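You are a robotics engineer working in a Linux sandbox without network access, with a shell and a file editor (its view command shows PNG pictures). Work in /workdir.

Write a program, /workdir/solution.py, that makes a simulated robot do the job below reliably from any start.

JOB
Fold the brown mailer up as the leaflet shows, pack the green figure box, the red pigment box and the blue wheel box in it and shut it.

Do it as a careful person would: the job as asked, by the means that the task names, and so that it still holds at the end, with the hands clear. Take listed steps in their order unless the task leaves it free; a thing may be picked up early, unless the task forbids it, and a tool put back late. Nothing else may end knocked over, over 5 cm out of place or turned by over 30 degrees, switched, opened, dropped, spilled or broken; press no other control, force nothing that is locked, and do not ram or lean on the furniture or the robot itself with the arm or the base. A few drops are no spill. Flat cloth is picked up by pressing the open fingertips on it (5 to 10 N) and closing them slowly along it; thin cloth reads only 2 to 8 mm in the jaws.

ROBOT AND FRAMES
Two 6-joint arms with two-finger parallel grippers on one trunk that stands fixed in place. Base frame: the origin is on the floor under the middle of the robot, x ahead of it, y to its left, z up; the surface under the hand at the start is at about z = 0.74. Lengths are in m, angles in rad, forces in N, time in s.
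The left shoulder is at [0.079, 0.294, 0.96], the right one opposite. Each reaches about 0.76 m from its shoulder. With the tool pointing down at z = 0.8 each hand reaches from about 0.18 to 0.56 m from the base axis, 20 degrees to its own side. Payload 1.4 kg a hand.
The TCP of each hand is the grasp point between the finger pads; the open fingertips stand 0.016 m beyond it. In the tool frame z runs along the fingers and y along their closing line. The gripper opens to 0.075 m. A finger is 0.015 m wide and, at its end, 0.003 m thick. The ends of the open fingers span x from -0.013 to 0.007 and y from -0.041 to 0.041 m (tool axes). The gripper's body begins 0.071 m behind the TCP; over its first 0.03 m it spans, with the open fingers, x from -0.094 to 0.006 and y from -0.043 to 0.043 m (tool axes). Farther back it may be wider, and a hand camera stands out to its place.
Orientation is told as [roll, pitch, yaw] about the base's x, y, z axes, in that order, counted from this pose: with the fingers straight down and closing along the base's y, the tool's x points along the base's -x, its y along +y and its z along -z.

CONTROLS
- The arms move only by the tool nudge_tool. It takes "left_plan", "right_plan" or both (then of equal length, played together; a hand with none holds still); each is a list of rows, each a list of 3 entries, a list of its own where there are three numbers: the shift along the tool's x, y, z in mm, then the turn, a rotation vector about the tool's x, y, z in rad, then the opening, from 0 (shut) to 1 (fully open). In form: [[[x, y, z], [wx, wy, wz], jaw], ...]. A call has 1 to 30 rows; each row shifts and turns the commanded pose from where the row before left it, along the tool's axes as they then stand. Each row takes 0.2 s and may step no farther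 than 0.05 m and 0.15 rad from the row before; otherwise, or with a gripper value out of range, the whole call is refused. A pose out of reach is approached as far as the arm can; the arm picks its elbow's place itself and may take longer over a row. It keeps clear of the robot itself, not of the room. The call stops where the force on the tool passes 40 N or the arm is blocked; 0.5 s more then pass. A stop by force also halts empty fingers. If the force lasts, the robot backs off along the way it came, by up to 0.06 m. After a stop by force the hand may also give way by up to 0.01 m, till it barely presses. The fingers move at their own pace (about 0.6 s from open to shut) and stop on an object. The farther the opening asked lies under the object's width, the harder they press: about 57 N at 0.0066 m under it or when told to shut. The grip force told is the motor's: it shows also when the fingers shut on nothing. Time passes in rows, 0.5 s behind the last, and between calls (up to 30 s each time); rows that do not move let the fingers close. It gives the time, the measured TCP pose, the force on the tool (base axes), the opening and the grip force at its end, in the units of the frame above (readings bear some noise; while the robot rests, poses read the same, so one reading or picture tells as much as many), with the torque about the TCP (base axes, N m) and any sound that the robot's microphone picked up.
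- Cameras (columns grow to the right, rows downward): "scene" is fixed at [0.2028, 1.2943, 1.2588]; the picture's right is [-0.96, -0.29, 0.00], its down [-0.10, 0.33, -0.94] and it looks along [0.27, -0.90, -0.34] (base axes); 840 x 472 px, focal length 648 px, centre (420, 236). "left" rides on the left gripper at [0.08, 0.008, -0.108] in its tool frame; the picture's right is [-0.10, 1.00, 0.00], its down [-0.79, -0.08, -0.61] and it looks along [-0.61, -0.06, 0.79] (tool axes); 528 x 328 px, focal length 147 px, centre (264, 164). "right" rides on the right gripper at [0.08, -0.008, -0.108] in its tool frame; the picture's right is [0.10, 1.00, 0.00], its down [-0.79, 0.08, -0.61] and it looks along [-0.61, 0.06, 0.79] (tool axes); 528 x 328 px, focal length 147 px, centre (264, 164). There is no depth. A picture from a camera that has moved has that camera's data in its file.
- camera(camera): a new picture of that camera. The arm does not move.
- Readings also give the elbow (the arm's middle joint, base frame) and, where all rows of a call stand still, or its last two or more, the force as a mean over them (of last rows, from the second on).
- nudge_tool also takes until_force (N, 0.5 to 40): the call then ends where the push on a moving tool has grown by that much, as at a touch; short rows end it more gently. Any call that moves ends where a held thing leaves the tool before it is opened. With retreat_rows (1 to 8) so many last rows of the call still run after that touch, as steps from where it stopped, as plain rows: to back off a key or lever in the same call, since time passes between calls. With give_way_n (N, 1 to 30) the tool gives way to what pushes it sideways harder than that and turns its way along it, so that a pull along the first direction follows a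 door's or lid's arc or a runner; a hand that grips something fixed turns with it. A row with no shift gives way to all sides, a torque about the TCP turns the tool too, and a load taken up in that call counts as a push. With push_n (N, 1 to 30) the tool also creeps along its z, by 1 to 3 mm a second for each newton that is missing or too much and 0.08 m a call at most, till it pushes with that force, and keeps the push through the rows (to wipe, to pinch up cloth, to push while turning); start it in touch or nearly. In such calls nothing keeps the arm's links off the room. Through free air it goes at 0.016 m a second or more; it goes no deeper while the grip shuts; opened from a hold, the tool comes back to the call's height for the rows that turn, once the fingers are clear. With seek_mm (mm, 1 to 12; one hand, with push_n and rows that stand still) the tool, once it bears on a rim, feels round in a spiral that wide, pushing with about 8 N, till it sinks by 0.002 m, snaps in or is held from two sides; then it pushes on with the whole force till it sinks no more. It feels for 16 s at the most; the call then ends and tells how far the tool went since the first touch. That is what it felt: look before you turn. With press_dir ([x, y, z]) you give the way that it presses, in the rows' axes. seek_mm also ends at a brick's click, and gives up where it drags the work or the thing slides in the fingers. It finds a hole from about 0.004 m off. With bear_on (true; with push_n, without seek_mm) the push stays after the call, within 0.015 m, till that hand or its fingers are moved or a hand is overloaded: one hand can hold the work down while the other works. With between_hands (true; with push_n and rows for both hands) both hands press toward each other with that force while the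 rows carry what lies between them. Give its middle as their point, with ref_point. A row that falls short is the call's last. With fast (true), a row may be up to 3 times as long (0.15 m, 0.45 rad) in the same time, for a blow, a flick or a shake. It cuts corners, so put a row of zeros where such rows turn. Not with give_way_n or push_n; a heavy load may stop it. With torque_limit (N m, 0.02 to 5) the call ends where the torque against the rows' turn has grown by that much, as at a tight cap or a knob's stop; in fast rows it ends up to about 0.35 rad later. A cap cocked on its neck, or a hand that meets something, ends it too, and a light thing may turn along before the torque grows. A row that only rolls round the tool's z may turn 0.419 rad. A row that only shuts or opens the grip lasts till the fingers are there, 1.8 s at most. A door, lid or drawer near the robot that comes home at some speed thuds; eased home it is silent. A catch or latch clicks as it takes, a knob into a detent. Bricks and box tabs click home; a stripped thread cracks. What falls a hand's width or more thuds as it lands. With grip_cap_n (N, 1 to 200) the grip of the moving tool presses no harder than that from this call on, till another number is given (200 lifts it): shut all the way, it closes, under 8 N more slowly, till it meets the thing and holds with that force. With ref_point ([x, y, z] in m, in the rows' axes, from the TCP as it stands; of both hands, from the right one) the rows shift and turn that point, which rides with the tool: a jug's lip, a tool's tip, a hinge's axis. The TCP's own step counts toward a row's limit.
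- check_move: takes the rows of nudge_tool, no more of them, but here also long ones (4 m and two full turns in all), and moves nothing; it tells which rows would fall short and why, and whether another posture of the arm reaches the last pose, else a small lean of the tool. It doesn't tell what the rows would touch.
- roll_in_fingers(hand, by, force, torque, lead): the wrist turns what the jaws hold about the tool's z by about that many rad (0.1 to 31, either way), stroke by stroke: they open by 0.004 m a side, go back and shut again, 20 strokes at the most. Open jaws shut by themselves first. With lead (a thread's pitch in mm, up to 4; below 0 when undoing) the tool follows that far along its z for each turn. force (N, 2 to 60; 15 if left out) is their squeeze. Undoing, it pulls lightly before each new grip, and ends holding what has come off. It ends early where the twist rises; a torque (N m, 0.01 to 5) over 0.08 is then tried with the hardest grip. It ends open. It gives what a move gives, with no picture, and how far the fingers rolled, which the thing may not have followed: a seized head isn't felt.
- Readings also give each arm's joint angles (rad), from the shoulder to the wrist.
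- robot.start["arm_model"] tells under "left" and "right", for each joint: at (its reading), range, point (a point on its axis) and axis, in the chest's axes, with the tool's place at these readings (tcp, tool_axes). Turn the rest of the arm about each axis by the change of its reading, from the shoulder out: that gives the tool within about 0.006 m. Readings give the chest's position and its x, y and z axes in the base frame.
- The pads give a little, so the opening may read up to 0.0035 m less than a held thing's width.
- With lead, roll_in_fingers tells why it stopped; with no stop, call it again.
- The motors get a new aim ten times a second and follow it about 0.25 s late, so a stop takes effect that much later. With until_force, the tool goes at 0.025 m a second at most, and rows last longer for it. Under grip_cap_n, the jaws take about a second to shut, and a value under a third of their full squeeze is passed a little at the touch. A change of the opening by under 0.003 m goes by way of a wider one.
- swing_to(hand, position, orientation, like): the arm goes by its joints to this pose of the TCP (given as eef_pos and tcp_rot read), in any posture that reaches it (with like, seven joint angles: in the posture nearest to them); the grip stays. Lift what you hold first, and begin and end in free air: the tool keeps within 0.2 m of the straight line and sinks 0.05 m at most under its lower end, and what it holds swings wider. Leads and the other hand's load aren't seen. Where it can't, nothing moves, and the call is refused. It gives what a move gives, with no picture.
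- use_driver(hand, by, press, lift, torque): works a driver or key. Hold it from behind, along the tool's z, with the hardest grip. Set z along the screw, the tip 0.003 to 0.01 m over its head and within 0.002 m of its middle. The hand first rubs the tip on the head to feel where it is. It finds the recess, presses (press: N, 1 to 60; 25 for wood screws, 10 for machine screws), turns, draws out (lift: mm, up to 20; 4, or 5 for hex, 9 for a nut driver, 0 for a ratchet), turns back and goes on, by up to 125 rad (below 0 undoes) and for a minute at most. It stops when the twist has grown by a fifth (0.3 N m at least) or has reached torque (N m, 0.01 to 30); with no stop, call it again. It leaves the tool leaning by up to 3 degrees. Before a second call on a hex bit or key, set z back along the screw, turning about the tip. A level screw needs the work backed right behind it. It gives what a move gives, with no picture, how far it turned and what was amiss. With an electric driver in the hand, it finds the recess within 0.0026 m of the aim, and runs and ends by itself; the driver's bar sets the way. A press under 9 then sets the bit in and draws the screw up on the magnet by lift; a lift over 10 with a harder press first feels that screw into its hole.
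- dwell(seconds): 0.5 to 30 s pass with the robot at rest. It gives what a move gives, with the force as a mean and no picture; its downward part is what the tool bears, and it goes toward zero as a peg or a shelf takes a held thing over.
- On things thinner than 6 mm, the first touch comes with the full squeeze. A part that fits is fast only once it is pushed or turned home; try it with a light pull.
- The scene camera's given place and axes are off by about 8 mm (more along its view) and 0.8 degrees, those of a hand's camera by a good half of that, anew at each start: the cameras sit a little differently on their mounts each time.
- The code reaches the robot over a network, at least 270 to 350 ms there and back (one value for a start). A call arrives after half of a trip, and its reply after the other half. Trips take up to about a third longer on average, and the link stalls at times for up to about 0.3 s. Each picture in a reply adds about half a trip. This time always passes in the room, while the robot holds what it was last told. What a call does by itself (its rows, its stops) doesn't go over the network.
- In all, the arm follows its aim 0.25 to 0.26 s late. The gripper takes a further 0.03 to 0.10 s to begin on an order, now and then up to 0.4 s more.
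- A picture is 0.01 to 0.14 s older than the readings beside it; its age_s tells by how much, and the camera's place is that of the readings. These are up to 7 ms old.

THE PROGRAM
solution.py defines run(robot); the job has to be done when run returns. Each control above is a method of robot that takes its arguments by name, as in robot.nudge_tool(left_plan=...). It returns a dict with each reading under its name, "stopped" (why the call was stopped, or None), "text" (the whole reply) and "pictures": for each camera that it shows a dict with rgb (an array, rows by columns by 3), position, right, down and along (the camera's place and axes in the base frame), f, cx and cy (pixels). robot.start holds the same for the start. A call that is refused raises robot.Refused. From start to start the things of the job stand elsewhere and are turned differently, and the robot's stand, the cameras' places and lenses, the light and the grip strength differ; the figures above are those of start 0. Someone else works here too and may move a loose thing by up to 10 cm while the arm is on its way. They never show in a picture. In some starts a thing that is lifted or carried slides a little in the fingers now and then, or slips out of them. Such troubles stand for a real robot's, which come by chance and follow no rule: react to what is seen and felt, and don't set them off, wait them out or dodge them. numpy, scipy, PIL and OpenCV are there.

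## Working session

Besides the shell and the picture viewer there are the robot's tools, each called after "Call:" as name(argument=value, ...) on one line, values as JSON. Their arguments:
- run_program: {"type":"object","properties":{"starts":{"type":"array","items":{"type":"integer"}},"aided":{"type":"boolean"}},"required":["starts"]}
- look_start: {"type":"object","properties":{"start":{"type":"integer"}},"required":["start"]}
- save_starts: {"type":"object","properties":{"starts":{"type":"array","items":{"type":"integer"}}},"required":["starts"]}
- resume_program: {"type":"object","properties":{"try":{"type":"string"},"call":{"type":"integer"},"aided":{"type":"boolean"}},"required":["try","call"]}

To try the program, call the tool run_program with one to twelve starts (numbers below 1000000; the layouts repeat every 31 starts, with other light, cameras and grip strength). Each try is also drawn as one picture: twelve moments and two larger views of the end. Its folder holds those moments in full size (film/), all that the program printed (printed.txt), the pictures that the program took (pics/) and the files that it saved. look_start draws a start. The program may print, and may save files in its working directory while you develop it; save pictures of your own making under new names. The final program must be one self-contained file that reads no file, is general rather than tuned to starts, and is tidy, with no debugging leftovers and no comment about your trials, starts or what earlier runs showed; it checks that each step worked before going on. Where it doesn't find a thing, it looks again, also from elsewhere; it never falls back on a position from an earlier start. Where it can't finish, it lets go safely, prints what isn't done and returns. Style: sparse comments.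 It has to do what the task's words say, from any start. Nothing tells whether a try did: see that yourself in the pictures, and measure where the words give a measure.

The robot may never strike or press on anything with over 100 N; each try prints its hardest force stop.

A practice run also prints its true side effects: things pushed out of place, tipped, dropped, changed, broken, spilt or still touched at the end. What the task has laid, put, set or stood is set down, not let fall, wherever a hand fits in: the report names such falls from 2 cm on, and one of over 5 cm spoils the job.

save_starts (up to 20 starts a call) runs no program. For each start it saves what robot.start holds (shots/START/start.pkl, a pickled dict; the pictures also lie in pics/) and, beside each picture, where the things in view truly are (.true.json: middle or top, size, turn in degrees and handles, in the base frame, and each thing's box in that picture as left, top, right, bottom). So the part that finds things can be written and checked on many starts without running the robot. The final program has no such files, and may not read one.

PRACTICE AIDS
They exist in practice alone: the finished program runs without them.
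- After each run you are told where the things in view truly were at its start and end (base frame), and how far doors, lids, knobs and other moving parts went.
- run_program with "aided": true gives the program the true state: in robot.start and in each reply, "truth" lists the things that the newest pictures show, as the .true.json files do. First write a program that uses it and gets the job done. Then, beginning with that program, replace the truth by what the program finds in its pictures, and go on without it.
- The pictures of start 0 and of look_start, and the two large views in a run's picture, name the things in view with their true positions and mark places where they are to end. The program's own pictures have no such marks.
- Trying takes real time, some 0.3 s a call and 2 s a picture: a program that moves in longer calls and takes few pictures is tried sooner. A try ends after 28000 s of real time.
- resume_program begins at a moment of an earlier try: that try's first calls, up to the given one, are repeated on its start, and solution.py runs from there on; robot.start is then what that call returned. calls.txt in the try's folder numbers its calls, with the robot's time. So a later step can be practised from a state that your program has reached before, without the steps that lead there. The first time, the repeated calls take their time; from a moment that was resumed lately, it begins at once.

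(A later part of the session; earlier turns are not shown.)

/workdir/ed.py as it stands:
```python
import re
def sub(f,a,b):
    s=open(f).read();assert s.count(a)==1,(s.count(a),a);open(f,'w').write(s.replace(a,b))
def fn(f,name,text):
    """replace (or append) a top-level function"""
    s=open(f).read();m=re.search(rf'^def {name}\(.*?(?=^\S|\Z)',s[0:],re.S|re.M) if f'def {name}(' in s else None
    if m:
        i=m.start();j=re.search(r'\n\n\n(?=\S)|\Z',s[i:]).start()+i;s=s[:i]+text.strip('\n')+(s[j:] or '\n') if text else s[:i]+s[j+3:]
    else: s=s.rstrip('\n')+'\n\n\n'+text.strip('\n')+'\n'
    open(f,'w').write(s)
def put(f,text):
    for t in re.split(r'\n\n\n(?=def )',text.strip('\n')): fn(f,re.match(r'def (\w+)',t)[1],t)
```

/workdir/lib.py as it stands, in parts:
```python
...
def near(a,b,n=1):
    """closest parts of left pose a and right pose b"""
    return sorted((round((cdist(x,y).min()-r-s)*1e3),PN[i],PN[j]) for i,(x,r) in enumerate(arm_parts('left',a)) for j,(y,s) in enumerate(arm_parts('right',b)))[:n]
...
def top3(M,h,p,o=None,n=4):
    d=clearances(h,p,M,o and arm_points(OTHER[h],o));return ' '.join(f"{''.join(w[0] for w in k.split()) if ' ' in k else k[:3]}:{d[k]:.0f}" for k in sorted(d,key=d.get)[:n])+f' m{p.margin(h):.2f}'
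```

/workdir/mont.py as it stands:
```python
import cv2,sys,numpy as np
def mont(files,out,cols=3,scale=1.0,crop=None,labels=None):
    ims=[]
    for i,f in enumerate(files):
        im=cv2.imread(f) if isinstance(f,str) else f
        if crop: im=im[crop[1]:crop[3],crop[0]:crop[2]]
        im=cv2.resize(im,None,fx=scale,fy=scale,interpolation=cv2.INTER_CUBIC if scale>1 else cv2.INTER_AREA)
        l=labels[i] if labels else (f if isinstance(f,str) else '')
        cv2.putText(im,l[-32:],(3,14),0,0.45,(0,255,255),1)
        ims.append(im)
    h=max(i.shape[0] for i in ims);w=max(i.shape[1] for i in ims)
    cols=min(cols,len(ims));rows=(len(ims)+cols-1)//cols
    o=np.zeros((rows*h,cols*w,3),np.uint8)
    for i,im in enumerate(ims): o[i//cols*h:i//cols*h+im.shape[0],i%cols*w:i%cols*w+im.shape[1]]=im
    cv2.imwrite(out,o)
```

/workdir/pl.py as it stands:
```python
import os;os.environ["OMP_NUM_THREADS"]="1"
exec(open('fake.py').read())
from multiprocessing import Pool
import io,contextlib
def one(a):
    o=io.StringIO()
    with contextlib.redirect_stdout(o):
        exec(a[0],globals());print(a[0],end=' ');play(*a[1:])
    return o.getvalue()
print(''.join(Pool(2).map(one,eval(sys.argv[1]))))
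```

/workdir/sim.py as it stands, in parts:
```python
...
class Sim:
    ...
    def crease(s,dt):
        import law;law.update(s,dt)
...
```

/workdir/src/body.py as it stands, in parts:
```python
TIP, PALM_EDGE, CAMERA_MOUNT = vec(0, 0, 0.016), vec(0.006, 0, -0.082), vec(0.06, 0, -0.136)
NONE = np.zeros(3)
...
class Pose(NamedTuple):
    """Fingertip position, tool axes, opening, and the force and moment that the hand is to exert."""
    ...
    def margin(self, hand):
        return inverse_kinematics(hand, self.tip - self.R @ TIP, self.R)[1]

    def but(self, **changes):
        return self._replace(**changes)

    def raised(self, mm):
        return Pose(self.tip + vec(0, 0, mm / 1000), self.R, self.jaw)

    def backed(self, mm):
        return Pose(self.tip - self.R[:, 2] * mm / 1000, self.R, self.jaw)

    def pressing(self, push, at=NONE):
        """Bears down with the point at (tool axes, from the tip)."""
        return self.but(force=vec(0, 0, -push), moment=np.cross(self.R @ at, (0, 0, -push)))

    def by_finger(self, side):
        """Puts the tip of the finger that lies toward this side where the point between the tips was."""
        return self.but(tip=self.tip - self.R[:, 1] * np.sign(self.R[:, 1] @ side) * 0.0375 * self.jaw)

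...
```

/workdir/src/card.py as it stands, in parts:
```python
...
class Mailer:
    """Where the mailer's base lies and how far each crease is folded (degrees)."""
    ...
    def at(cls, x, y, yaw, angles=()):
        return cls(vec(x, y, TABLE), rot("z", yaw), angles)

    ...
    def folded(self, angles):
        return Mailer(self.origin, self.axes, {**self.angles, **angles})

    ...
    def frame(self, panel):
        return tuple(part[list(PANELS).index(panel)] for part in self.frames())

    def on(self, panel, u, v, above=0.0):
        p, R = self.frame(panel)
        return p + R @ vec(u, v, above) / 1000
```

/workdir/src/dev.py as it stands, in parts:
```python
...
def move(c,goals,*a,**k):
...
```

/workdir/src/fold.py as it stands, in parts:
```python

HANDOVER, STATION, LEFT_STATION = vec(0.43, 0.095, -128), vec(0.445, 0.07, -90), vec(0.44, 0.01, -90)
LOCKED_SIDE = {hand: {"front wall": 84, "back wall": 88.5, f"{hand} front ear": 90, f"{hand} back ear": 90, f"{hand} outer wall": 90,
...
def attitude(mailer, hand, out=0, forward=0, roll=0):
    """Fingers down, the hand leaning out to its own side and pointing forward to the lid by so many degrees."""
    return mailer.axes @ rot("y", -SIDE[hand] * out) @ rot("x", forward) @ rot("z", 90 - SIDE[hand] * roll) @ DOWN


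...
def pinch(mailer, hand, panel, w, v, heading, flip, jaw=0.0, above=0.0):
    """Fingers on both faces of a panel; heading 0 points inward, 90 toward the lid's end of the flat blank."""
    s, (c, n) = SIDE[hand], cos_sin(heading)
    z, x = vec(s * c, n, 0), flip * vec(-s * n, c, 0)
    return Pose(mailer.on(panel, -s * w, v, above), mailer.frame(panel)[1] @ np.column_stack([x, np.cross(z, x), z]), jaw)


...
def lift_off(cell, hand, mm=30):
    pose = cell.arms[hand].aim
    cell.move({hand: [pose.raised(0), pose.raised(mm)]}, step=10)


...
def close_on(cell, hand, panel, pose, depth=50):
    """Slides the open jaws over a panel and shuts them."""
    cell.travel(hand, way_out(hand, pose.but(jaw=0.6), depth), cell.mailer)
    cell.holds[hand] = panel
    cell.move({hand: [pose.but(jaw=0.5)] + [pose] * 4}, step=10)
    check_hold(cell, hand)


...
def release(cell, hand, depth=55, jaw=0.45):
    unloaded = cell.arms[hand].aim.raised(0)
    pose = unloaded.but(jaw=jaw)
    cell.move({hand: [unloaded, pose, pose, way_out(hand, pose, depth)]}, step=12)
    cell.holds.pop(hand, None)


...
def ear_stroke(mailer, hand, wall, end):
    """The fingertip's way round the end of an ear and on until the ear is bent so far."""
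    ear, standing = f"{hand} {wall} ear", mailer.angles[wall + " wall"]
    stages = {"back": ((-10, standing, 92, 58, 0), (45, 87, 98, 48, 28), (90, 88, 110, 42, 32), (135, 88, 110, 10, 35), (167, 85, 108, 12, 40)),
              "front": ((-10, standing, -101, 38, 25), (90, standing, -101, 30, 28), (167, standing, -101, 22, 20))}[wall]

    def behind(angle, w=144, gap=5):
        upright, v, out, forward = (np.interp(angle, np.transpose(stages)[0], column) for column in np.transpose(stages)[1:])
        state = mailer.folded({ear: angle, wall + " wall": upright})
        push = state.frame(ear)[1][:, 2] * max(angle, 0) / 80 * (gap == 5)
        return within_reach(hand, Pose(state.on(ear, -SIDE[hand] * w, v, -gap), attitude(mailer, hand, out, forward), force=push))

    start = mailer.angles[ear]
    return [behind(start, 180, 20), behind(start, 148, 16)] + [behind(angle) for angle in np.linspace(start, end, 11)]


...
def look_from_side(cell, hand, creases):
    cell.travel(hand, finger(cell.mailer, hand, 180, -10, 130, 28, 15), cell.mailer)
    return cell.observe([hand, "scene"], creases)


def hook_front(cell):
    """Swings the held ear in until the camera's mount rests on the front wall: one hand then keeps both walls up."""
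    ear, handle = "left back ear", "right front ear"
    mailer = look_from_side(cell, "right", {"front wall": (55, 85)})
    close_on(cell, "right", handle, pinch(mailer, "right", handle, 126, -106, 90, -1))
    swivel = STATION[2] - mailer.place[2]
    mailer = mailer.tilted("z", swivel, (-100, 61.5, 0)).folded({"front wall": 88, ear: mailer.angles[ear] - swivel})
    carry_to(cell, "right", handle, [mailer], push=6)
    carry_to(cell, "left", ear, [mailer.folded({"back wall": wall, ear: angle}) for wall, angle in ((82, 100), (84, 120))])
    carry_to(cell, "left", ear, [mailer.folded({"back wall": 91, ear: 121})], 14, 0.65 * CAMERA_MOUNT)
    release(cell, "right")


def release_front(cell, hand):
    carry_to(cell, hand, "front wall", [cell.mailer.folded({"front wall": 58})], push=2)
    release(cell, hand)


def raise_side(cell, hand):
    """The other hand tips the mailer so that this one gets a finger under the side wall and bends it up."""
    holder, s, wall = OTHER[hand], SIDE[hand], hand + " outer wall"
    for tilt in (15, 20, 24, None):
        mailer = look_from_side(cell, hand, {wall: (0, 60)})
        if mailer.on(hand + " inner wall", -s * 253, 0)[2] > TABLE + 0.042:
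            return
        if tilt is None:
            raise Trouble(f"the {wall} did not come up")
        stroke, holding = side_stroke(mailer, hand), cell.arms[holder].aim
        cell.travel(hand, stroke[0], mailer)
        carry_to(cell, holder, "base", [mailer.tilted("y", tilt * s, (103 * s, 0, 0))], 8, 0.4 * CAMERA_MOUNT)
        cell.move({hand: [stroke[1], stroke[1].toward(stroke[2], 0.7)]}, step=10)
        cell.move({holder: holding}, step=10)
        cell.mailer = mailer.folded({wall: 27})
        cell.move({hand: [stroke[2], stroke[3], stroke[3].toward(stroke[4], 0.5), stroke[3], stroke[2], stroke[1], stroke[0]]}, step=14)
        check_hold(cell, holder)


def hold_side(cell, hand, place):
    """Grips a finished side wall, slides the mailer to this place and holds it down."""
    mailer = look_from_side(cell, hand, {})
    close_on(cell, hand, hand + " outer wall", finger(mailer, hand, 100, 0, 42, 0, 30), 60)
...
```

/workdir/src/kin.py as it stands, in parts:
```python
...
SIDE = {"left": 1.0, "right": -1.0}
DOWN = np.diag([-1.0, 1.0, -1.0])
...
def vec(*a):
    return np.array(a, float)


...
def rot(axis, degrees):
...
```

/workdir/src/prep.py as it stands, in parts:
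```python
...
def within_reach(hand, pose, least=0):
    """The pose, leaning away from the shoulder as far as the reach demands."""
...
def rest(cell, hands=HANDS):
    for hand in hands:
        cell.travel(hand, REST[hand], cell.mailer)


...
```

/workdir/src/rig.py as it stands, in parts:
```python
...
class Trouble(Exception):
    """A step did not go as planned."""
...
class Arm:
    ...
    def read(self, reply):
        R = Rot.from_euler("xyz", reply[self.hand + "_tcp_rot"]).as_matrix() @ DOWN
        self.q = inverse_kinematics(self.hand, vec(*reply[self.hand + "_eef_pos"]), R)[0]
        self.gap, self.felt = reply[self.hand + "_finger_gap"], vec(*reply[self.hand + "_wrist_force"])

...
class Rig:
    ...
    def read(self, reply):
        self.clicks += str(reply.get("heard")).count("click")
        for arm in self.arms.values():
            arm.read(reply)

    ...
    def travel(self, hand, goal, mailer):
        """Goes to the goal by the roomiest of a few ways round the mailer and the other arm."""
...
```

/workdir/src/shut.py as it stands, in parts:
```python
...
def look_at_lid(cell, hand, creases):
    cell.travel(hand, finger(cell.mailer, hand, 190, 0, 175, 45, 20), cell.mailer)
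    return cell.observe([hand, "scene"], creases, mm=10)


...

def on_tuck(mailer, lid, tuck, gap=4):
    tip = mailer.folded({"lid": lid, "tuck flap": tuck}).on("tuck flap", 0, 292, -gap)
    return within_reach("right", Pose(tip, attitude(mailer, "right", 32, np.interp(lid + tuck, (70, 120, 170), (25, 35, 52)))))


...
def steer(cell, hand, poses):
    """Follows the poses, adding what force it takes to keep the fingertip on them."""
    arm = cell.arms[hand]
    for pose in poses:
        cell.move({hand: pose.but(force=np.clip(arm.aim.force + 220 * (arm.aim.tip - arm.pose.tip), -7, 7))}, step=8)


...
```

```bash
cd /workdir && python - <<'EOF'
from ed import *
f='src/fold.py'
sub(f,'vec(0.445, 0.07, -90)','vec(0.442, 0.07, -94)')
sub(f,'''((-10, standing, 92, 58, 0), (45, 87, 98, 48, 28), (90, 88, 110, 42, 32), (135, 88, 110, 10, 35), (167, 85, 108, 12, 40)),
              "front": ((-10, standing, -101, 38, 25), (90, standing, -101, 30, 28), (167, standing, -101, 22, 20))}''','''((-10, 0, 94, 58, 0), (45, 8, 98, 48, 28), (90, 9, 108, 42, 32), (135, 5, 110, 10, 35), (167, -2, 108, 12, 40)),
              "front": ((-10, 0, -101, 38, 25), (90, 0, -101, 30, 28), (167, 0, -101, 22, 20))}''')
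sub(f,'upright, v, out, forward = (','nod, v, out, forward = (')
sub(f,'wall + " wall": upright})','wall + " wall": min(standing + nod, 88)})')
sub(f,'8, 0.4 * CAMERA_MOUNT','8, 0.15 * CAMERA_MOUNT')
put(f,'''def hook_front(cell):
    """Swings the held ear in until the camera's mount rests on the front wall: one hand then keeps both walls up."""
    ear, handle = "left back ear", "right front ear"
    for enough in (85, 84, 82):
        mailer, unhooked = look_from_side(cell, "right", {"front wall": (55, 85)}), cell.arms["left"].aim
        close_on(cell, "right", handle, pinch(mailer, "right", handle, 126, -106, 90, -1))
        mailer = mailer.folded({"front wall": 90})
        carry_to(cell, "right", handle, [mailer], push=6)
        swing = carry_to(cell, "left", ear, [mailer.folded({"back wall": wall, ear: angle}) for wall, angle in ((82, 100), (84, 121))])
        carry_to(cell, "left", ear, [mailer.folded({"back wall": 91, ear: 122})], 14, 0.65 * CAMERA_MOUNT)
        release(cell, "right")
        if look_from_side(cell, "right", {"front wall": (70, 92)}).angles["front wall"] > enough:
            return
        cell.move({"left": swing[::-1] + [unhooked]}, step=14)
        cell.mailer = mailer.folded({"front wall": 72})
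    raise Trouble("the front wall does not stay upright")


def carry_to(cell, hand, panel, states, push=0.0, at=NONE):
    """Takes the mailer through these states with the hand that holds this panel, and returns the hand's poses."""
    (p, R), pose = cell.mailer.frame(panel), cell.arms[hand].aim
    frames = [state.frame(panel) for state in states]
    poses = [Pose(q + S @ R.T @ (pose.tip - p), S @ R.T @ pose.R).pressing(push, at) for q, S in frames]
    cell.move({hand: poses}, step=14)
    cell.mailer = states[-1]
    return poses


def side_stroke(mailer, hand):
    """The open hand's way: the inner finger lifts the side wall and rolls it in, the outer one backs it."""
    s, panels = SIDE[hand], [f"{hand} {panel}" for panel in ("outer wall", "wall top", "inner wall")]

    def pose(outer, top, bend, reach, out, forward, gap, push):
        state = mailer.folded(dict(zip(panels, (outer, top, bend))))
        tip, force = state.on(panels[2], -s * (183 + reach), 10, -2), state.frame(panels[2])[1][:, 2] * push
        return within_reach(hand, Pose(tip, attitude(mailer, hand, out, forward), gap / 75, force)).by_finger(s * mailer.axes[:, 0])

    poses = [pose(*stage) for stage in (
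        (5, 0, 0, 52, 49, 0, 3, 0), (35, 0, 0, 52, 49, 5, 40, 1), (60, 3, 3, 47, 50, 15, 70, 1), (88, 6, 6, 42, 50, 28, 75, 1.5),
        (90, 25, 10, 43, 45, 36, 75, 3), (90, 48, 15, 46, 35, 42, 75, 3.5), (90, 68, 22, 50, 24, 46, 75, 3.5),
        (90, 82, 38, 53, 12, 46, 67, 3), (90, 90, 55, 54, 6, 46, 50, 2), (90, 88, 72, 53, 3, 46, 31, 0), (90, 74, 106, 50, 1, 46, 9, 0))]
    angles = [mailer.angles[panel] for panel in panels]
    if angles[1] + angles[2] > 50:
        curled = pose(*angles, 50, 32, 44, 75, 0)
        return [curled.raised(45), curled, pose(75, *angles[1:], 52, 22, 46, 75, 2)] + poses[-3:]
    return [within_reach(hand, poses[0].but(tip=poses[0].tip + mailer.axes @ (-0.04 * s, 0, 0.018)))] + poses''')
f='src/shut.py'
put(f,'''def on_tuck(mailer, lid, tuck, pitch, jaw, gap=3):
    """The open right hand astride the lid's front edge, its nearer finger on the tuck flap."""
    tip = mailer.folded({"lid": lid, "tuck flap": tuck}).on("tuck flap", 0, 292, -gap)
    return astride(mailer, tip, pitch, jaw).by_finger(-mailer.axes[:, 1])


def on_lid(mailer, lid, pitch, jaw, push):
    """The open right hand with its farther finger on the lid."""
    state = mailer.folded({"lid": lid})
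    return astride(mailer, state.on("lid", 0, 220, -2), pitch, jaw).by_finger(mailer.axes[:, 1]).but(force=state.frame("lid")[1][:, 2] * push)


def behind_lid(mailer, lid, push=0.0, gap=4):
    """The left fingertip on the lid next to its crease."""
    state = mailer.folded({"lid": lid})
    return within_reach("left", Pose(state.on("lid", 0, 154, -gap), attitude(mailer, "left", 32, 12), force=mailer.axes @ vec(0, -0.7, -0.7) * push))


def shut_lid(cell):
    """The right hand draws the lid down by the tuck flap and steers the flap in; the left keeps the tray from sliding."""
    mailer = look_at_lid(cell, "right", {"lid": (-20, 70), "tuck flap": (30, 90)})
    lid, tuck = mailer.angles["lid"], mailer.angles["tuck flap"]
    cell.travel("right", on_tuck(mailer, lid, tuck, 8, 75, gap=30), mailer)
    lowered = max(lid, 45)
    cell.move({"right": [on_tuck(mailer, *stage, 8, 75).pressing(1.5) for stage in np.linspace((lid, tuck), (lowered, 70), 5)]}, step=8)
    cell.mailer = mailer.folded({"lid": lowered, "tuck flap": 66})
    cell.travel("left", behind_lid(mailer, lowered, gap=35), cell.mailer)
    cell.move({"left": [behind_lid(mailer, 48), behind_lid(mailer, 50, 5)]}, step=8)
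    stages = ((44, 82, 8, 75), (44, 95, 8, 75), (44, 105, 8, 70), (47, 107, 10, 66), (51, 107, 14, 60), (56, 107, 20, 53),
              (61, 106, 25, 48), (65, 104, 29, 46), (68, 102, 31, 46))
    steer(cell, "right", [on_tuck(mailer, *stage) for stage in stages])
    cell.move({"right": [on_lid(mailer, *stage) for stage in ((69, 27, 62, 2), (73, 14, 70, 3), (82, 6, 70, 4), (90, 2, 70, 5))]}, step=6)
    lift_off(cell, "left", 40)
    cell.move({"right": [on_lid(mailer, 90, 2, 70, 9)] * 2})
    lift_off(cell, "right", 40)
    cell.mailer = mailer.folded({"lid": 90, "tuck flap": 90})
    rest(cell, ["left"])
    if look_at_lid(cell, "right", {"lid": (20, 95)}).angles["lid"] < 83:
        raise Trouble("the lid did not stay shut")
    rest(cell)''')
sub(f,'def on_tuck(','''def astride(mailer, tip, pitch, jaw):
    return within_reach("right", Pose(tip, mailer.axes @ rot("x", pitch) @ rot("y", 25) @ DOWN @ rot("z", 180), jaw / 75))


def on_tuck(''')
EOF
python pl.py "[('',e,4,10) for e in ((0,0,0),(7,11,-2),(7,-11,3),(-12,11,3))]" 2>&1 | tail -50; ./x 'chain(c,9,tries=1)' -r 085_start104:9 -s shut_lid
```

```text
 (0, 0, 0)
  5.hook_front arm-11(carry_to)
  5.roll_side arm-13(roll_side)
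  6.rest card3(rest~)
  7.rest card3(rest~)
  9.travel m-6(shut_lid~) arm-5(shut_lid~) card0(shut_lid~)
  9.shut_lid arm-18(shut_lid)
  9.steer arm-19(steer)
  9.lift_off arm-16(lift_off)
  9.rest arm-14(rest~)
 (7, 11, -2)
  5.hook_front arm-11(carry_to)
  5.roll_side arm-12(roll_side)
  6.rest card3(rest~)
  7.rest card3(rest~)
  9.travel m-17(shut_lid~) arm-5(shut_lid~) card2(shut_lid~)
  9.shut_lid arm-18(shut_lid)
  9.steer arm-19(steer)
  9.lift_off arm-16(lift_off)
  9.rest arm-14(rest~)
 (7, -11, 3)
  5.hook_front arm-11(carry_to)
  5.roll_side arm-13(roll_side)
  6.rest card3(rest~)
  7.rest card3(rest~)
  9.travel m-13(shut_lid~) arm-5(shut_lid~) card0(shut_lid~)
  9.shut_lid arm-18(shut_lid)
  9.steer arm-19(steer)
  9.lift_off arm-16(lift_off)
  9.rest arm-14(rest~)
 (-12, 11, 3)
  5.hook_front arm-11(carry_to)
  5.roll_side arm-13(roll_side)
  6.rest card3(rest~)
  7.rest card3(rest~)
  9.travel m-6(shut_lid~) arm-5(shut_lid~) card0(shut_lid~)
  9.shut_lid arm-18(shut_lid)
  9.steer arm-19(steer)
  9.lift_off arm-16(lift_off)
  9.rest arm-14(rest~)

resume 085_start104 390
```

```bash
cd /workdir && cat > /tmp/t.py <<'EOF'
exec(open('lib.py').read())
M,_=state('085_start104','9');M=Mailer.at(.415,0,-90,M.angles)
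import itertools
for out in (25,35,45):
    def astride(mailer, tip, pitch, jaw): return Pose(tip, mailer.axes @ rot("x", pitch) @ rot("y", out) @ DOWN @ rot("z", 180), jaw / 75)
    print(out,'reach',[[round(on_tuck(M,0,55,p,75,g).margin('right'),2) for g in(25,3)] for p in (8,20,30)],[round(on_tuck(M,*s).margin('right'),2) for s in ((45,70,8,75),(68,102,31,46))])
    R=[on_tuck(M,*s) for s in ((45,70,15,75),(44,105,15,70),(56,107,20,53),(68,102,31,46))]+[on_lid(M,*s) for s in((73,14,70,3),(90,2,70,5))]
    for lo,lf,ro in ((32,12,0),(42,5,0),(42,0,-40),(42,0,40),(42,0,90),(50,-5,0)):
        L=Pose(M.folded({'lid':50}).on('lid',0,154,-4),attitude(M,'left',lo,lf,ro))
        print('  ',lo,lf,ro,top3(M.folded({'lid':44,'tuck flap':90}),'left',L,None,2),[near(L,r)[0][0] for r in R],near(L,R[1])[0][1:])
EOF
python /tmp/t.py
```

```text
25 reach [[np.float64(-0.13), np.float64(0.16)], [np.float64(0.49), np.float64(0.63)], [np.float64(0.81), np.float64(0.9)]] [np.float64(0.81), np.float64(0.88)]
   32 12 0 lid:0 bw:17 m1.09 [9, 3, 3, 2, 2, 3] ('palm', 'f2')
   42 5 0 lid:1 tf:11 m0.91 [24, 14, 22, 13, 14, 6] ('palm', 'f2')
   42 0 -40 lid:0 llw:13 m0.85 [4, 3, 1, 15, 2, 4] ('cam', 'palm')
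   42 0 40 lid:0 llw:14 m0.88 [21, 12, 27, 53, 36, 21] ('palm', 'f2')
   42 0 90 lid:1 bw:16 m0.90 [2, 3, 10, 43, 23, 11] ('f4', 'f2')
   50 -5 0 lid:0 tf:10 m0.69 [42, 32, 45, 39, 32, 26] ('palm', 'f2')
35 reach [[np.float64(0.23), np.float64(0.49)], [np.float64(0.71), np.float64(0.81)], [np.float64(0.97), np.float64(1.02)]] [np.float64(1.0), np.float64(0.75)]
   32 12 0 lid:0 bw:17 m1.09 [11, 3, 14, 10, 11, 7] ('palm', 'f2')
   42 5 0 lid:1 tf:11 m0.91 [24, 17, 39, 31, 32, 25] ('palm', 'f2')
   42 0 -40 lid:0 llw:13 m0.85 [13, 10, 3, 18, 3, 10] ('cam', 'f4')
   42 0 40 lid:0 llw:14 m0.88 [21, 16, 31, 56, 40, 23] ('palm', 'f2')
   42 0 90 lid:1 bw:16 m0.90 [2, 1, 12, 45, 23, 11] ('palm', 'f4')
   50 -5 0 lid:0 tf:10 m0.69 [42, 35, 49, 57, 51, 43] ('palm', 'f2')
45 reach [[np.float64(0.57), np.float64(0.7)], [np.float64(0.89), np.float64(0.99)], [np.float64(0.98), np.float64(0.99)]] [np.float64(0.96), np.float64(0.64)]
   32 12 0 lid:0 bw:17 m1.09 [11, 5, 32, 26, 30, 26] ('palm', 'f2')
   42 5 0 lid:1 tf:11 m0.91 [25, 20, 42, 49, 49, 42] ('palm', 'f2')
   42 0 -40 lid:0 llw:13 m0.85 [22, 22, 9, 33, 12, 25] ('cam', 'f4')
   42 0 40 lid:0 llw:14 m0.88 [22, 20, 36, 59, 46, 31] ('palm', 'f2')
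   42 0 90 lid:1 bw:16 m0.90 [4, 2, 12, 47, 26, 12] ('palm', 'f2')
   50 -5 0 lid:0 tf:10 m0.69 [43, 37, 48, 61, 60, 59] ('f2', 'f2')
```

```bash
cd /workdir && python - <<'EOF'
from ed import *
f='src/shut.py'
sub(f,'rot("y", 25)','rot("y", 33)');sub(f,'"left", 32, 12)','"left", 48, -3)');sub(f,'tuck, 8, 75, gap=30','tuck, 16, 60, gap=30');sub(f,'*stage, 8, 75)','*stage, 16, 60)')
sub(f,'(44, 82, 8, 75), (44, 95, 8, 75), (44, 105, 8, 70), (47, 107, 10, 66), (51, 107, 14, 60), (56, 107, 20, 53)','(44, 82, 16, 60), (44, 95, 16, 60), (44, 105, 16, 60), (47, 107, 16, 60), (51, 107, 17, 57), (56, 107, 20, 53)')
sub(f,'''    cell.travel("left", behind_lid(mailer, lowered, gap=35), cell.mailer)''','''    cell.travel("left", behind_lid(mailer, lowered, gap=16).backed(35), cell.mailer)''')
sub(f,'''    lift_off(cell, "left", 40)
''','''    release(cell, "left", 60, 0.0)
''')
EOF
python pl.py "[('',e,9,10) for e in ((7,11,-2),(-12,11,3))]" 2>&1 | tail -50; ./x 'chain(c,9,tries=1)' -r 085_start104:9 -s shut_lid
```

```text
 (7, 11, -2)
 (-12, 11, 3)

resume 085_start104 390
```

Call:
resume_program(try="085_start104", call=390, aided=true)

```text
start 104: the program ran to its end; ended at 1021 s after 37 calls; force stops 0; side effects: none; picture: runs/087_start104/film.png
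truly, at the start (base frame, m): brown mailer middle [0.333, 0.123, 0.742], turned -113.0 degrees; green figure box middle [0.302, -0.257, 0.748], turned 114.0 degrees; brown mailer inside top [0.337, 0.121, 0.743], turned -113.0 degrees; red pigment box middle [0.489, -0.37, 0.748], turned -165.0 degrees; blue wheel box middle [0.457, -0.149, 0.748], turned 115.0 degrees; brown mailer right outer wall middle [0.278, -0.005, 0.742], turned to 0.0 degrees (shut 90.0, open 0.0); brown mailer right front ear middle [0.194, 0.044, 0.742], turned to -0.0 degrees (shut 90.0, open 0.0); brown mailer right wall top middle [0.262, -0.042, 0.742], turned to -0.0 degrees (shut 90.0, open 0.0); brown mailer front wall middle [0.244, 0.162, 0.742], turned to -0.0 degrees (shut 90.0, open 0.0); brown mailer right back ear middle [0.371, -0.033, 0.742], turned to -0.0 degrees (shut 90.0, open 0.0); brown mailer right inner wall middle [0.246, -0.078, 0.742], turned to -0.0 degrees (shut 90.0, open 0.0); brown mailer back wall middle [0.423, 0.084, 0.742], turned to -0.0 degrees (shut 90.0, open 0.0); brown mailer left front ear middle [0.296, 0.279, 0.742], turned to -0.0 degrees (shut 90.0, open 0.0); brown mailer left outer wall middle [0.389, 0.251, 0.742], turned to -0.0 degrees (shut 90.0, open 0.0); brown mailer right lid wing middle [0.464, -0.064, 0.742], turned to -0.0 degrees (shut 90.0, open 0.0); brown mailer lid middle [0.512, 0.045, 0.742], turned to -0.0 degrees (shut 90.0, open 0.0)
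truly, at the end (base frame, m): brown mailer middle [0.413, -0.014, 0.741], turned -88.0 degrees; green figure box middle [0.406, -0.027, 0.751], turned -88.0 degrees; brown mailer inside top [0.417, -0.013, 0.743], turned -88.0 degrees; red pigment box middle [0.405, -0.026, 0.767], turned -89.0 degrees; blue wheel box middle [0.406, -0.027, 0.783], turned -87.0 degrees; brown mailer right lid wing middle [0.411, -0.106, 0.822], turned to 88.6 degrees (shut 90.0, open 0.0); brown mailer right wall top middle [0.416, -0.114, 0.815], turned to 81.3 degrees (shut 90.0, open 0.0); brown mailer right front ear middle [0.378, -0.115, 0.78], turned to 89.9 degrees (shut 90.0, open 0.0); brown mailer tuck flap middle [0.338, -0.016, 0.873], turned to 36.6 degrees (shut 90.0, open 0.0); brown mailer right outer wall middle [0.416, -0.117, 0.778], turned to 89.7 degrees (shut 90.0, open 0.0); brown mailer right inner wall middle [0.416, -0.11, 0.78], turned to 98.1 degrees (shut 90.0, open 0.0); brown mailer right back ear middle [0.449, -0.113, 0.776], turned to 89.6 degrees (shut 90.0, open 0.0); brown mailer lid middle [0.422, -0.013, 0.845], turned to 58.5 degrees (shut 90.0, open 0.0); brown mailer left wall top middle [0.41, 0.087, 0.815], turned to 80.6 degrees (shut 90.0, open 0.0); brown mailer left lid wing middle [0.405, 0.079, 0.822], turned to 88.6 degrees (shut 90.0, open 0.0); brown mailer left front ear middle [0.372, 0.085, 0.78], turned to 89.9 degrees (shut 90.0, open 0.0)
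truly, parts that move: brown mailer right outer wall turns from 90 (shut) to 0 (open) degrees: 0 at the start, 0 to 90.4 on the way, 89.7 at the end; brown mailer right front ear turns from 90 (shut) to 0 (open) degrees: -0 at the start, -0 to 167.5 on the way, 89.9 at the end; brown mailer right wall top turns from 90 (shut) to 0 (open) degrees: -0 at the start, -0.1 to 83.2 on the way, 81.3 at the end; brown mailer front wall turns from 90 (shut) to 0 (open) degrees: -0 at the start, -0 to 87.6 on the way, 83.6 at the end; brown mailer right back ear turns from 90 (shut) to 0 (open) degrees: -0 at the start, -31 to 165.7 on the way, 89.6 at the end; brown mailer right inner wall turns from 90 (shut) to 0 (open) degrees: -0 at the start, -0 to 113.9 on the way, 98.1 at the end; brown mailer back wall turns from 90 (shut) to 0 (open) degrees: -0 at the start, -0 to 149.1 on the way, 90.5 at the end; brown mailer left front ear turns from 90 (shut) to 0 (open) degrees: -0 at the start, -0 to 169.7 on the way, 89.9 at the end
```

```bash
cd /workdir && ./lg 40 | sed 's/GRE.*//' | cut -c1-120
```

```text
# runs/087_start104
start row:90 rfe:90 rwt:81 fw:84 rbe:90 riw:98 bw:89 lfe:90 low:90 rlw:88 lwt:81 liw:99 lbe:90 llw:88 tf:51 M:412,-9,-92
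 est-true -1.8,8.2,1.4 s0.73
shut_lid R1,70,226 e1,-0,-4 F-1,1,0 g60 
shut_lid R2,42,216 e2,2,-3 F-1,2,1 g60 l:14 tf:54
shut_lid R1,16,203 e1,3,-1 F-1,1,1 g60 l:26
shut_lid R1,-6,183 e1,3,1 F-1,1,2 g60 l:38 tf:57
shut_lid R2,-24,159 e2,2,2 F-0,1,2 g60 l:50 tf:60
shut_lid L-0,53,92 e-0,1,1 F0,0,0 
shut_lid L1,52,91 e1,1,1 F0,2,4 
steer R1,-29,144 e1,-8,-8 F1,-2,1 g60 bw:91 l:55
steer R1,-26,141 e1,-9,-4 F1,-4,1 g60 tf:70
steer R-0,-20,143 e-0,-9,2 F1,-6,2 g60 l:53 tf:81
steer R-6,8,152 e-6,21,18 F-0,-1,0 g60 l:57 tf:52 M:415,-8,-93,0 
steer R5,-13,126 e5,6,-1 F-1,1,2 g57 l:69 M:408,-8,-91,0 
steer R4,-27,111 e4,-2,-7 F-0,2,0 g53 l:79
steer R-1,-31,107 e-1,-1,-2 F-0,1,1 g48 l:81
steer R-5,-33,107 e-5,2,4 F0,1,0 g46 
steer R-3,-34,103 e-3,3,6 F0,1,3 g46 l:84 tf:42
shut_lid R-5,-42,100 e-5,1,6 F0,1,2 g62 tf:37
shut_lid R6,-61,84 e6,-10,-11 F1,-0,-0 g70 tf:43
shut_lid R5,-62,84 e5,-6,-2 F2,-2,5 g70 tf:40
shut_lid R5,-61,84 e5,-4,6 F4,-4,11 g69 l:86 tf:24
release L-44,53,126 e0,-1,-4 F0,-1,-1 
shut_lid R5,-60,83 e5,-3,5 F3,-3,14 g70 tf:13
shut_lid R5,-60,82 e5,-3,4 F2,-3,14 g70 l:88 tf:8
lift_off R-1,-55,119 e-1,2,1 F1,-0,-0 g70 l:68 tf:32
look_at_lid R190,0,176 e-0,0,1 F0,2,-0 l:58 tf:37 M:413,-14,-88,0 
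 est-true -1.4,9.6,1.3 tf+56 rlw+7 s0.63
TROUBLE 423 the lid did not stay shut
## t 413,-14,-88 fw:84 bw:90 l:58 tf:37 lfe:90 lbe:90 llw:89 low:90 lwt:81 liw:99 rfe:90 rbe:90 rlw:89 row:90 rwt:81 riw
release L-318,-51,297 e1,-1,0 F0,1,0 
release R225,-38,215 e0,-1,0 F-0,1,0 
## 9 413,-14,-88
## FAILED
== end 427 t1021.2
```

```bash
cd /workdir && ls && wc -l src/*.py && cat src/shut.py
```

```text
bak
calls.py
chk.py
design.py
dry
dry.py
ed.py
ev.py
exp
fake.py
last.py
law.py
lg
lib.py
mk
mont.py
old
parts
pics
pl.py
runs
seq1
sh.py
shots
sim.py
sm
solution.py
src
start0
top.py
v
vis.py
x
   92 src/body.py
   92 src/card.py
   24 src/clear.py
  112 src/dev.py
  107 src/dev0.py
   56 src/dev1.py
   12 src/dev2.py
  346 src/fold.py
   81 src/kin.py
   44 src/pack.py
  217 src/prep.py
  146 src/rig.py
  242 src/see.py
  128 src/shut.py
   56 src/steps.py
  120 src/track.py
 1875 total


LID_PLACE = vec(0.41, 0.0, -90)


def wing_stroke(mailer, hand, end=172):
    """The fingertip's way from behind a lid wing round to its front, folding it flat on the lid."""
    wing = hand + " lid wing"
    angles, outs, forwards = np.transpose(((0, 58, 2), (45, 50, 30), (90, 42, 46), (135, 25, 56), (172, 10, 58)))

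    def behind(angle, w=142, gap=5):
        state = mailer.folded({wing: angle})
        R = attitude(mailer, hand, np.interp(angle, angles, outs), np.interp(angle, angles, forwards))
        push = state.frame(wing)[1][:, 2] * np.interp(angle, (0, 50, 150, 172), (0, 2.5, 3, 6)) * (gap == 5)
        return within_reach(hand, Pose(state.on(wing, -SIDE[hand] * w, 209, -gap), R, force=push))

    start = mailer.angles[wing]
    return [behind(start, 180, 20), behind(start, 146, 16)] + [behind(angle) for angle in np.linspace(start, end, 11)]


def look_at_lid(cell, hand, creases):
    cell.travel(hand, finger(cell.mailer, hand, 190, 0, 175, 45, 20), cell.mailer)
    return cell.observe([hand, "scene"], creases, mm=10)


def hold_lid(cell):
    """The right hand takes the lid at its corner, stands it upright and turns the tray square to the robot."""
    mailer = look_at_lid(cell, "right", {"lid": (-50, 30)})
    close_on(cell, "right", "lid", pinch(mailer, "right", "lid", 68, 241, -25, -1), 60)
    stages = ((mailer.place, -5), (LID_PLACE, 0), (LID_PLACE, 20), (LID_PLACE, -3))
    carry_to(cell, "right", "lid", [Mailer.at(*place, mailer.angles).folded({"lid": lid}) for place, lid in stages], push=3)
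    carry_to(cell, "right", "lid", [cell.mailer], push=6)


def hold_tuck(cell, hand):
    mailer = look_at_lid(cell, hand, {"tuck flap": (-15, 75)})
    pose = pinch(mailer, hand, "tuck flap", 66, 292, -12, -1)
    close_on(cell, hand, "tuck flap", pose)
    cell.move({hand: pose.pressing(7)})


def fold_wing(cell, hand):
    wing = hand + " lid wing"
    mailer = look_at_lid(cell, hand, {wing: (-20, 110)})
    for enough in (85, 83, 80):
        stroke = wing_stroke(mailer, hand)
        cell.travel(hand, stroke[0], mailer)
        cell.move({hand: stroke + [stroke[-1].raised(0), stroke[-2].backed(70)]}, step=10)
        check_hold(cell, OTHER[hand])
        cell.mailer = mailer.folded({wing: 90})
        mailer = look_at_lid(cell, hand, {wing: (0, 100)})
        if mailer.angles[wing] > enough:
            return
    raise Trouble(f"the {wing} does not stay folded")


def bend_tuck(cell, hand):
    """Creases the held tuck flap; with the lid leaning back, the push down keeps the tray from tipping."""
    mailer = cell.mailer
    stages = ((-14, 9), (-29, 27), (-32, 104), (-24, 75), (0, 62))
    carry_to(cell, hand, "tuck flap", [mailer.folded({"lid": lid, "tuck flap": tuck}) for lid, tuck in stages], push=10)
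    release(cell, hand)


def astride(mailer, tip, pitch, jaw):
    return within_reach("right", Pose(tip, mailer.axes @ rot("x", pitch) @ rot("y", 33) @ DOWN @ rot("z", 180), jaw / 75))


def on_tuck(mailer, lid, tuck, pitch, jaw, gap=3):
    """The open right hand astride the lid's front edge, its nearer finger on the tuck flap."""
    tip = mailer.folded({"lid": lid, "tuck flap": tuck}).on("tuck flap", 0, 292, -gap)
    return astride(mailer, tip, pitch, jaw).by_finger(-mailer.axes[:, 1])


def on_lid(mailer, lid, pitch, jaw, push):
    """The open right hand with its farther finger on the lid."""
    state = mailer.folded({"lid": lid})
    return astride(mailer, state.on("lid", 0, 220, -2), pitch, jaw).by_finger(mailer.axes[:, 1]).but(force=state.frame("lid")[1][:, 2] * push)


def steer(cell, hand, poses):
    """Follows the poses, adding what force it takes to keep the fingertip on them."""
    arm = cell.arms[hand]
    for pose in poses:
        cell.move({hand: pose.but(force=np.clip(arm.aim.force + 220 * (arm.aim.tip - arm.pose.tip), -7, 7))}, step=8)


def shut_lid(cell):
    """The right hand draws the lid down by the tuck flap and steers the flap in; the left keeps the tray from sliding."""
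    mailer = look_at_lid(cell, "right", {"lid": (-20, 70), "tuck flap": (30, 90)})
    lid, tuck = mailer.angles["lid"], mailer.angles["tuck flap"]
    cell.travel("right", on_tuck(mailer, lid, tuck, 16, 60, gap=30), mailer)
    lowered = max(lid, 45)
    cell.move({"right": [on_tuck(mailer, *stage, 16, 60).pressing(1.5) for stage in np.linspace((lid, tuck), (lowered, 70), 5)]}, step=8)
    cell.mailer = mailer.folded({"lid": lowered, "tuck flap": 66})
    cell.travel("left", behind_lid(mailer, lowered, gap=16).backed(35), cell.mailer)
    cell.move({"left": [behind_lid(mailer, 48), behind_lid(mailer, 50, 5)]}, step=8)
    stages = ((44, 82, 16, 60), (44, 95, 16, 60), (44, 105, 16, 60), (47, 107, 16, 60), (51, 107, 17, 57), (56, 107, 20, 53),
              (61, 106, 25, 48), (65, 104, 29, 46), (68, 102, 31, 46))
    steer(cell, "right", [on_tuck(mailer, *stage) for stage in stages])
    cell.move({"right": [on_lid(mailer, *stage) for stage in ((69, 27, 62, 2), (73, 14, 70, 3), (82, 6, 70, 4), (90, 2, 70, 5))]}, step=6)
    release(cell, "left", 60, 0.0)
    cell.move({"right": [on_lid(mailer, 90, 2, 70, 9)] * 2})
    lift_off(cell, "right", 40)
    cell.mailer = mailer.folded({"lid": 90, "tuck flap": 90})
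    rest(cell, ["left"])
    if look_at_lid(cell, "right", {"lid": (20, 95)}).angles["lid"] < 83:
        raise Trouble("the lid did not stay shut")
    rest(cell)


def fold_lid_flaps(cell):
    hold_lid(cell)
    if cell.mailer.angles["left lid wing"] < 85:
        fold_wing(cell, "left")
    hold_tuck(cell, "left")
    release(cell, "right")
    if cell.mailer.angles["right lid wing"] < 85:
        fold_wing(cell, "right")
    rest(cell, ["right"])
    bend_tuck(cell, "left")
    rest(cell, ["left"])


def behind_lid(mailer, lid, push=0.0, gap=4):
    """The left fingertip on the lid next to its crease."""
    state = mailer.folded({"lid": lid})
    return within_reach("left", Pose(state.on("lid", 0, 154, -gap), attitude(mailer, "left", 48, -3), force=mailer.axes @ vec(0, -0.7, -0.7) * push))
```

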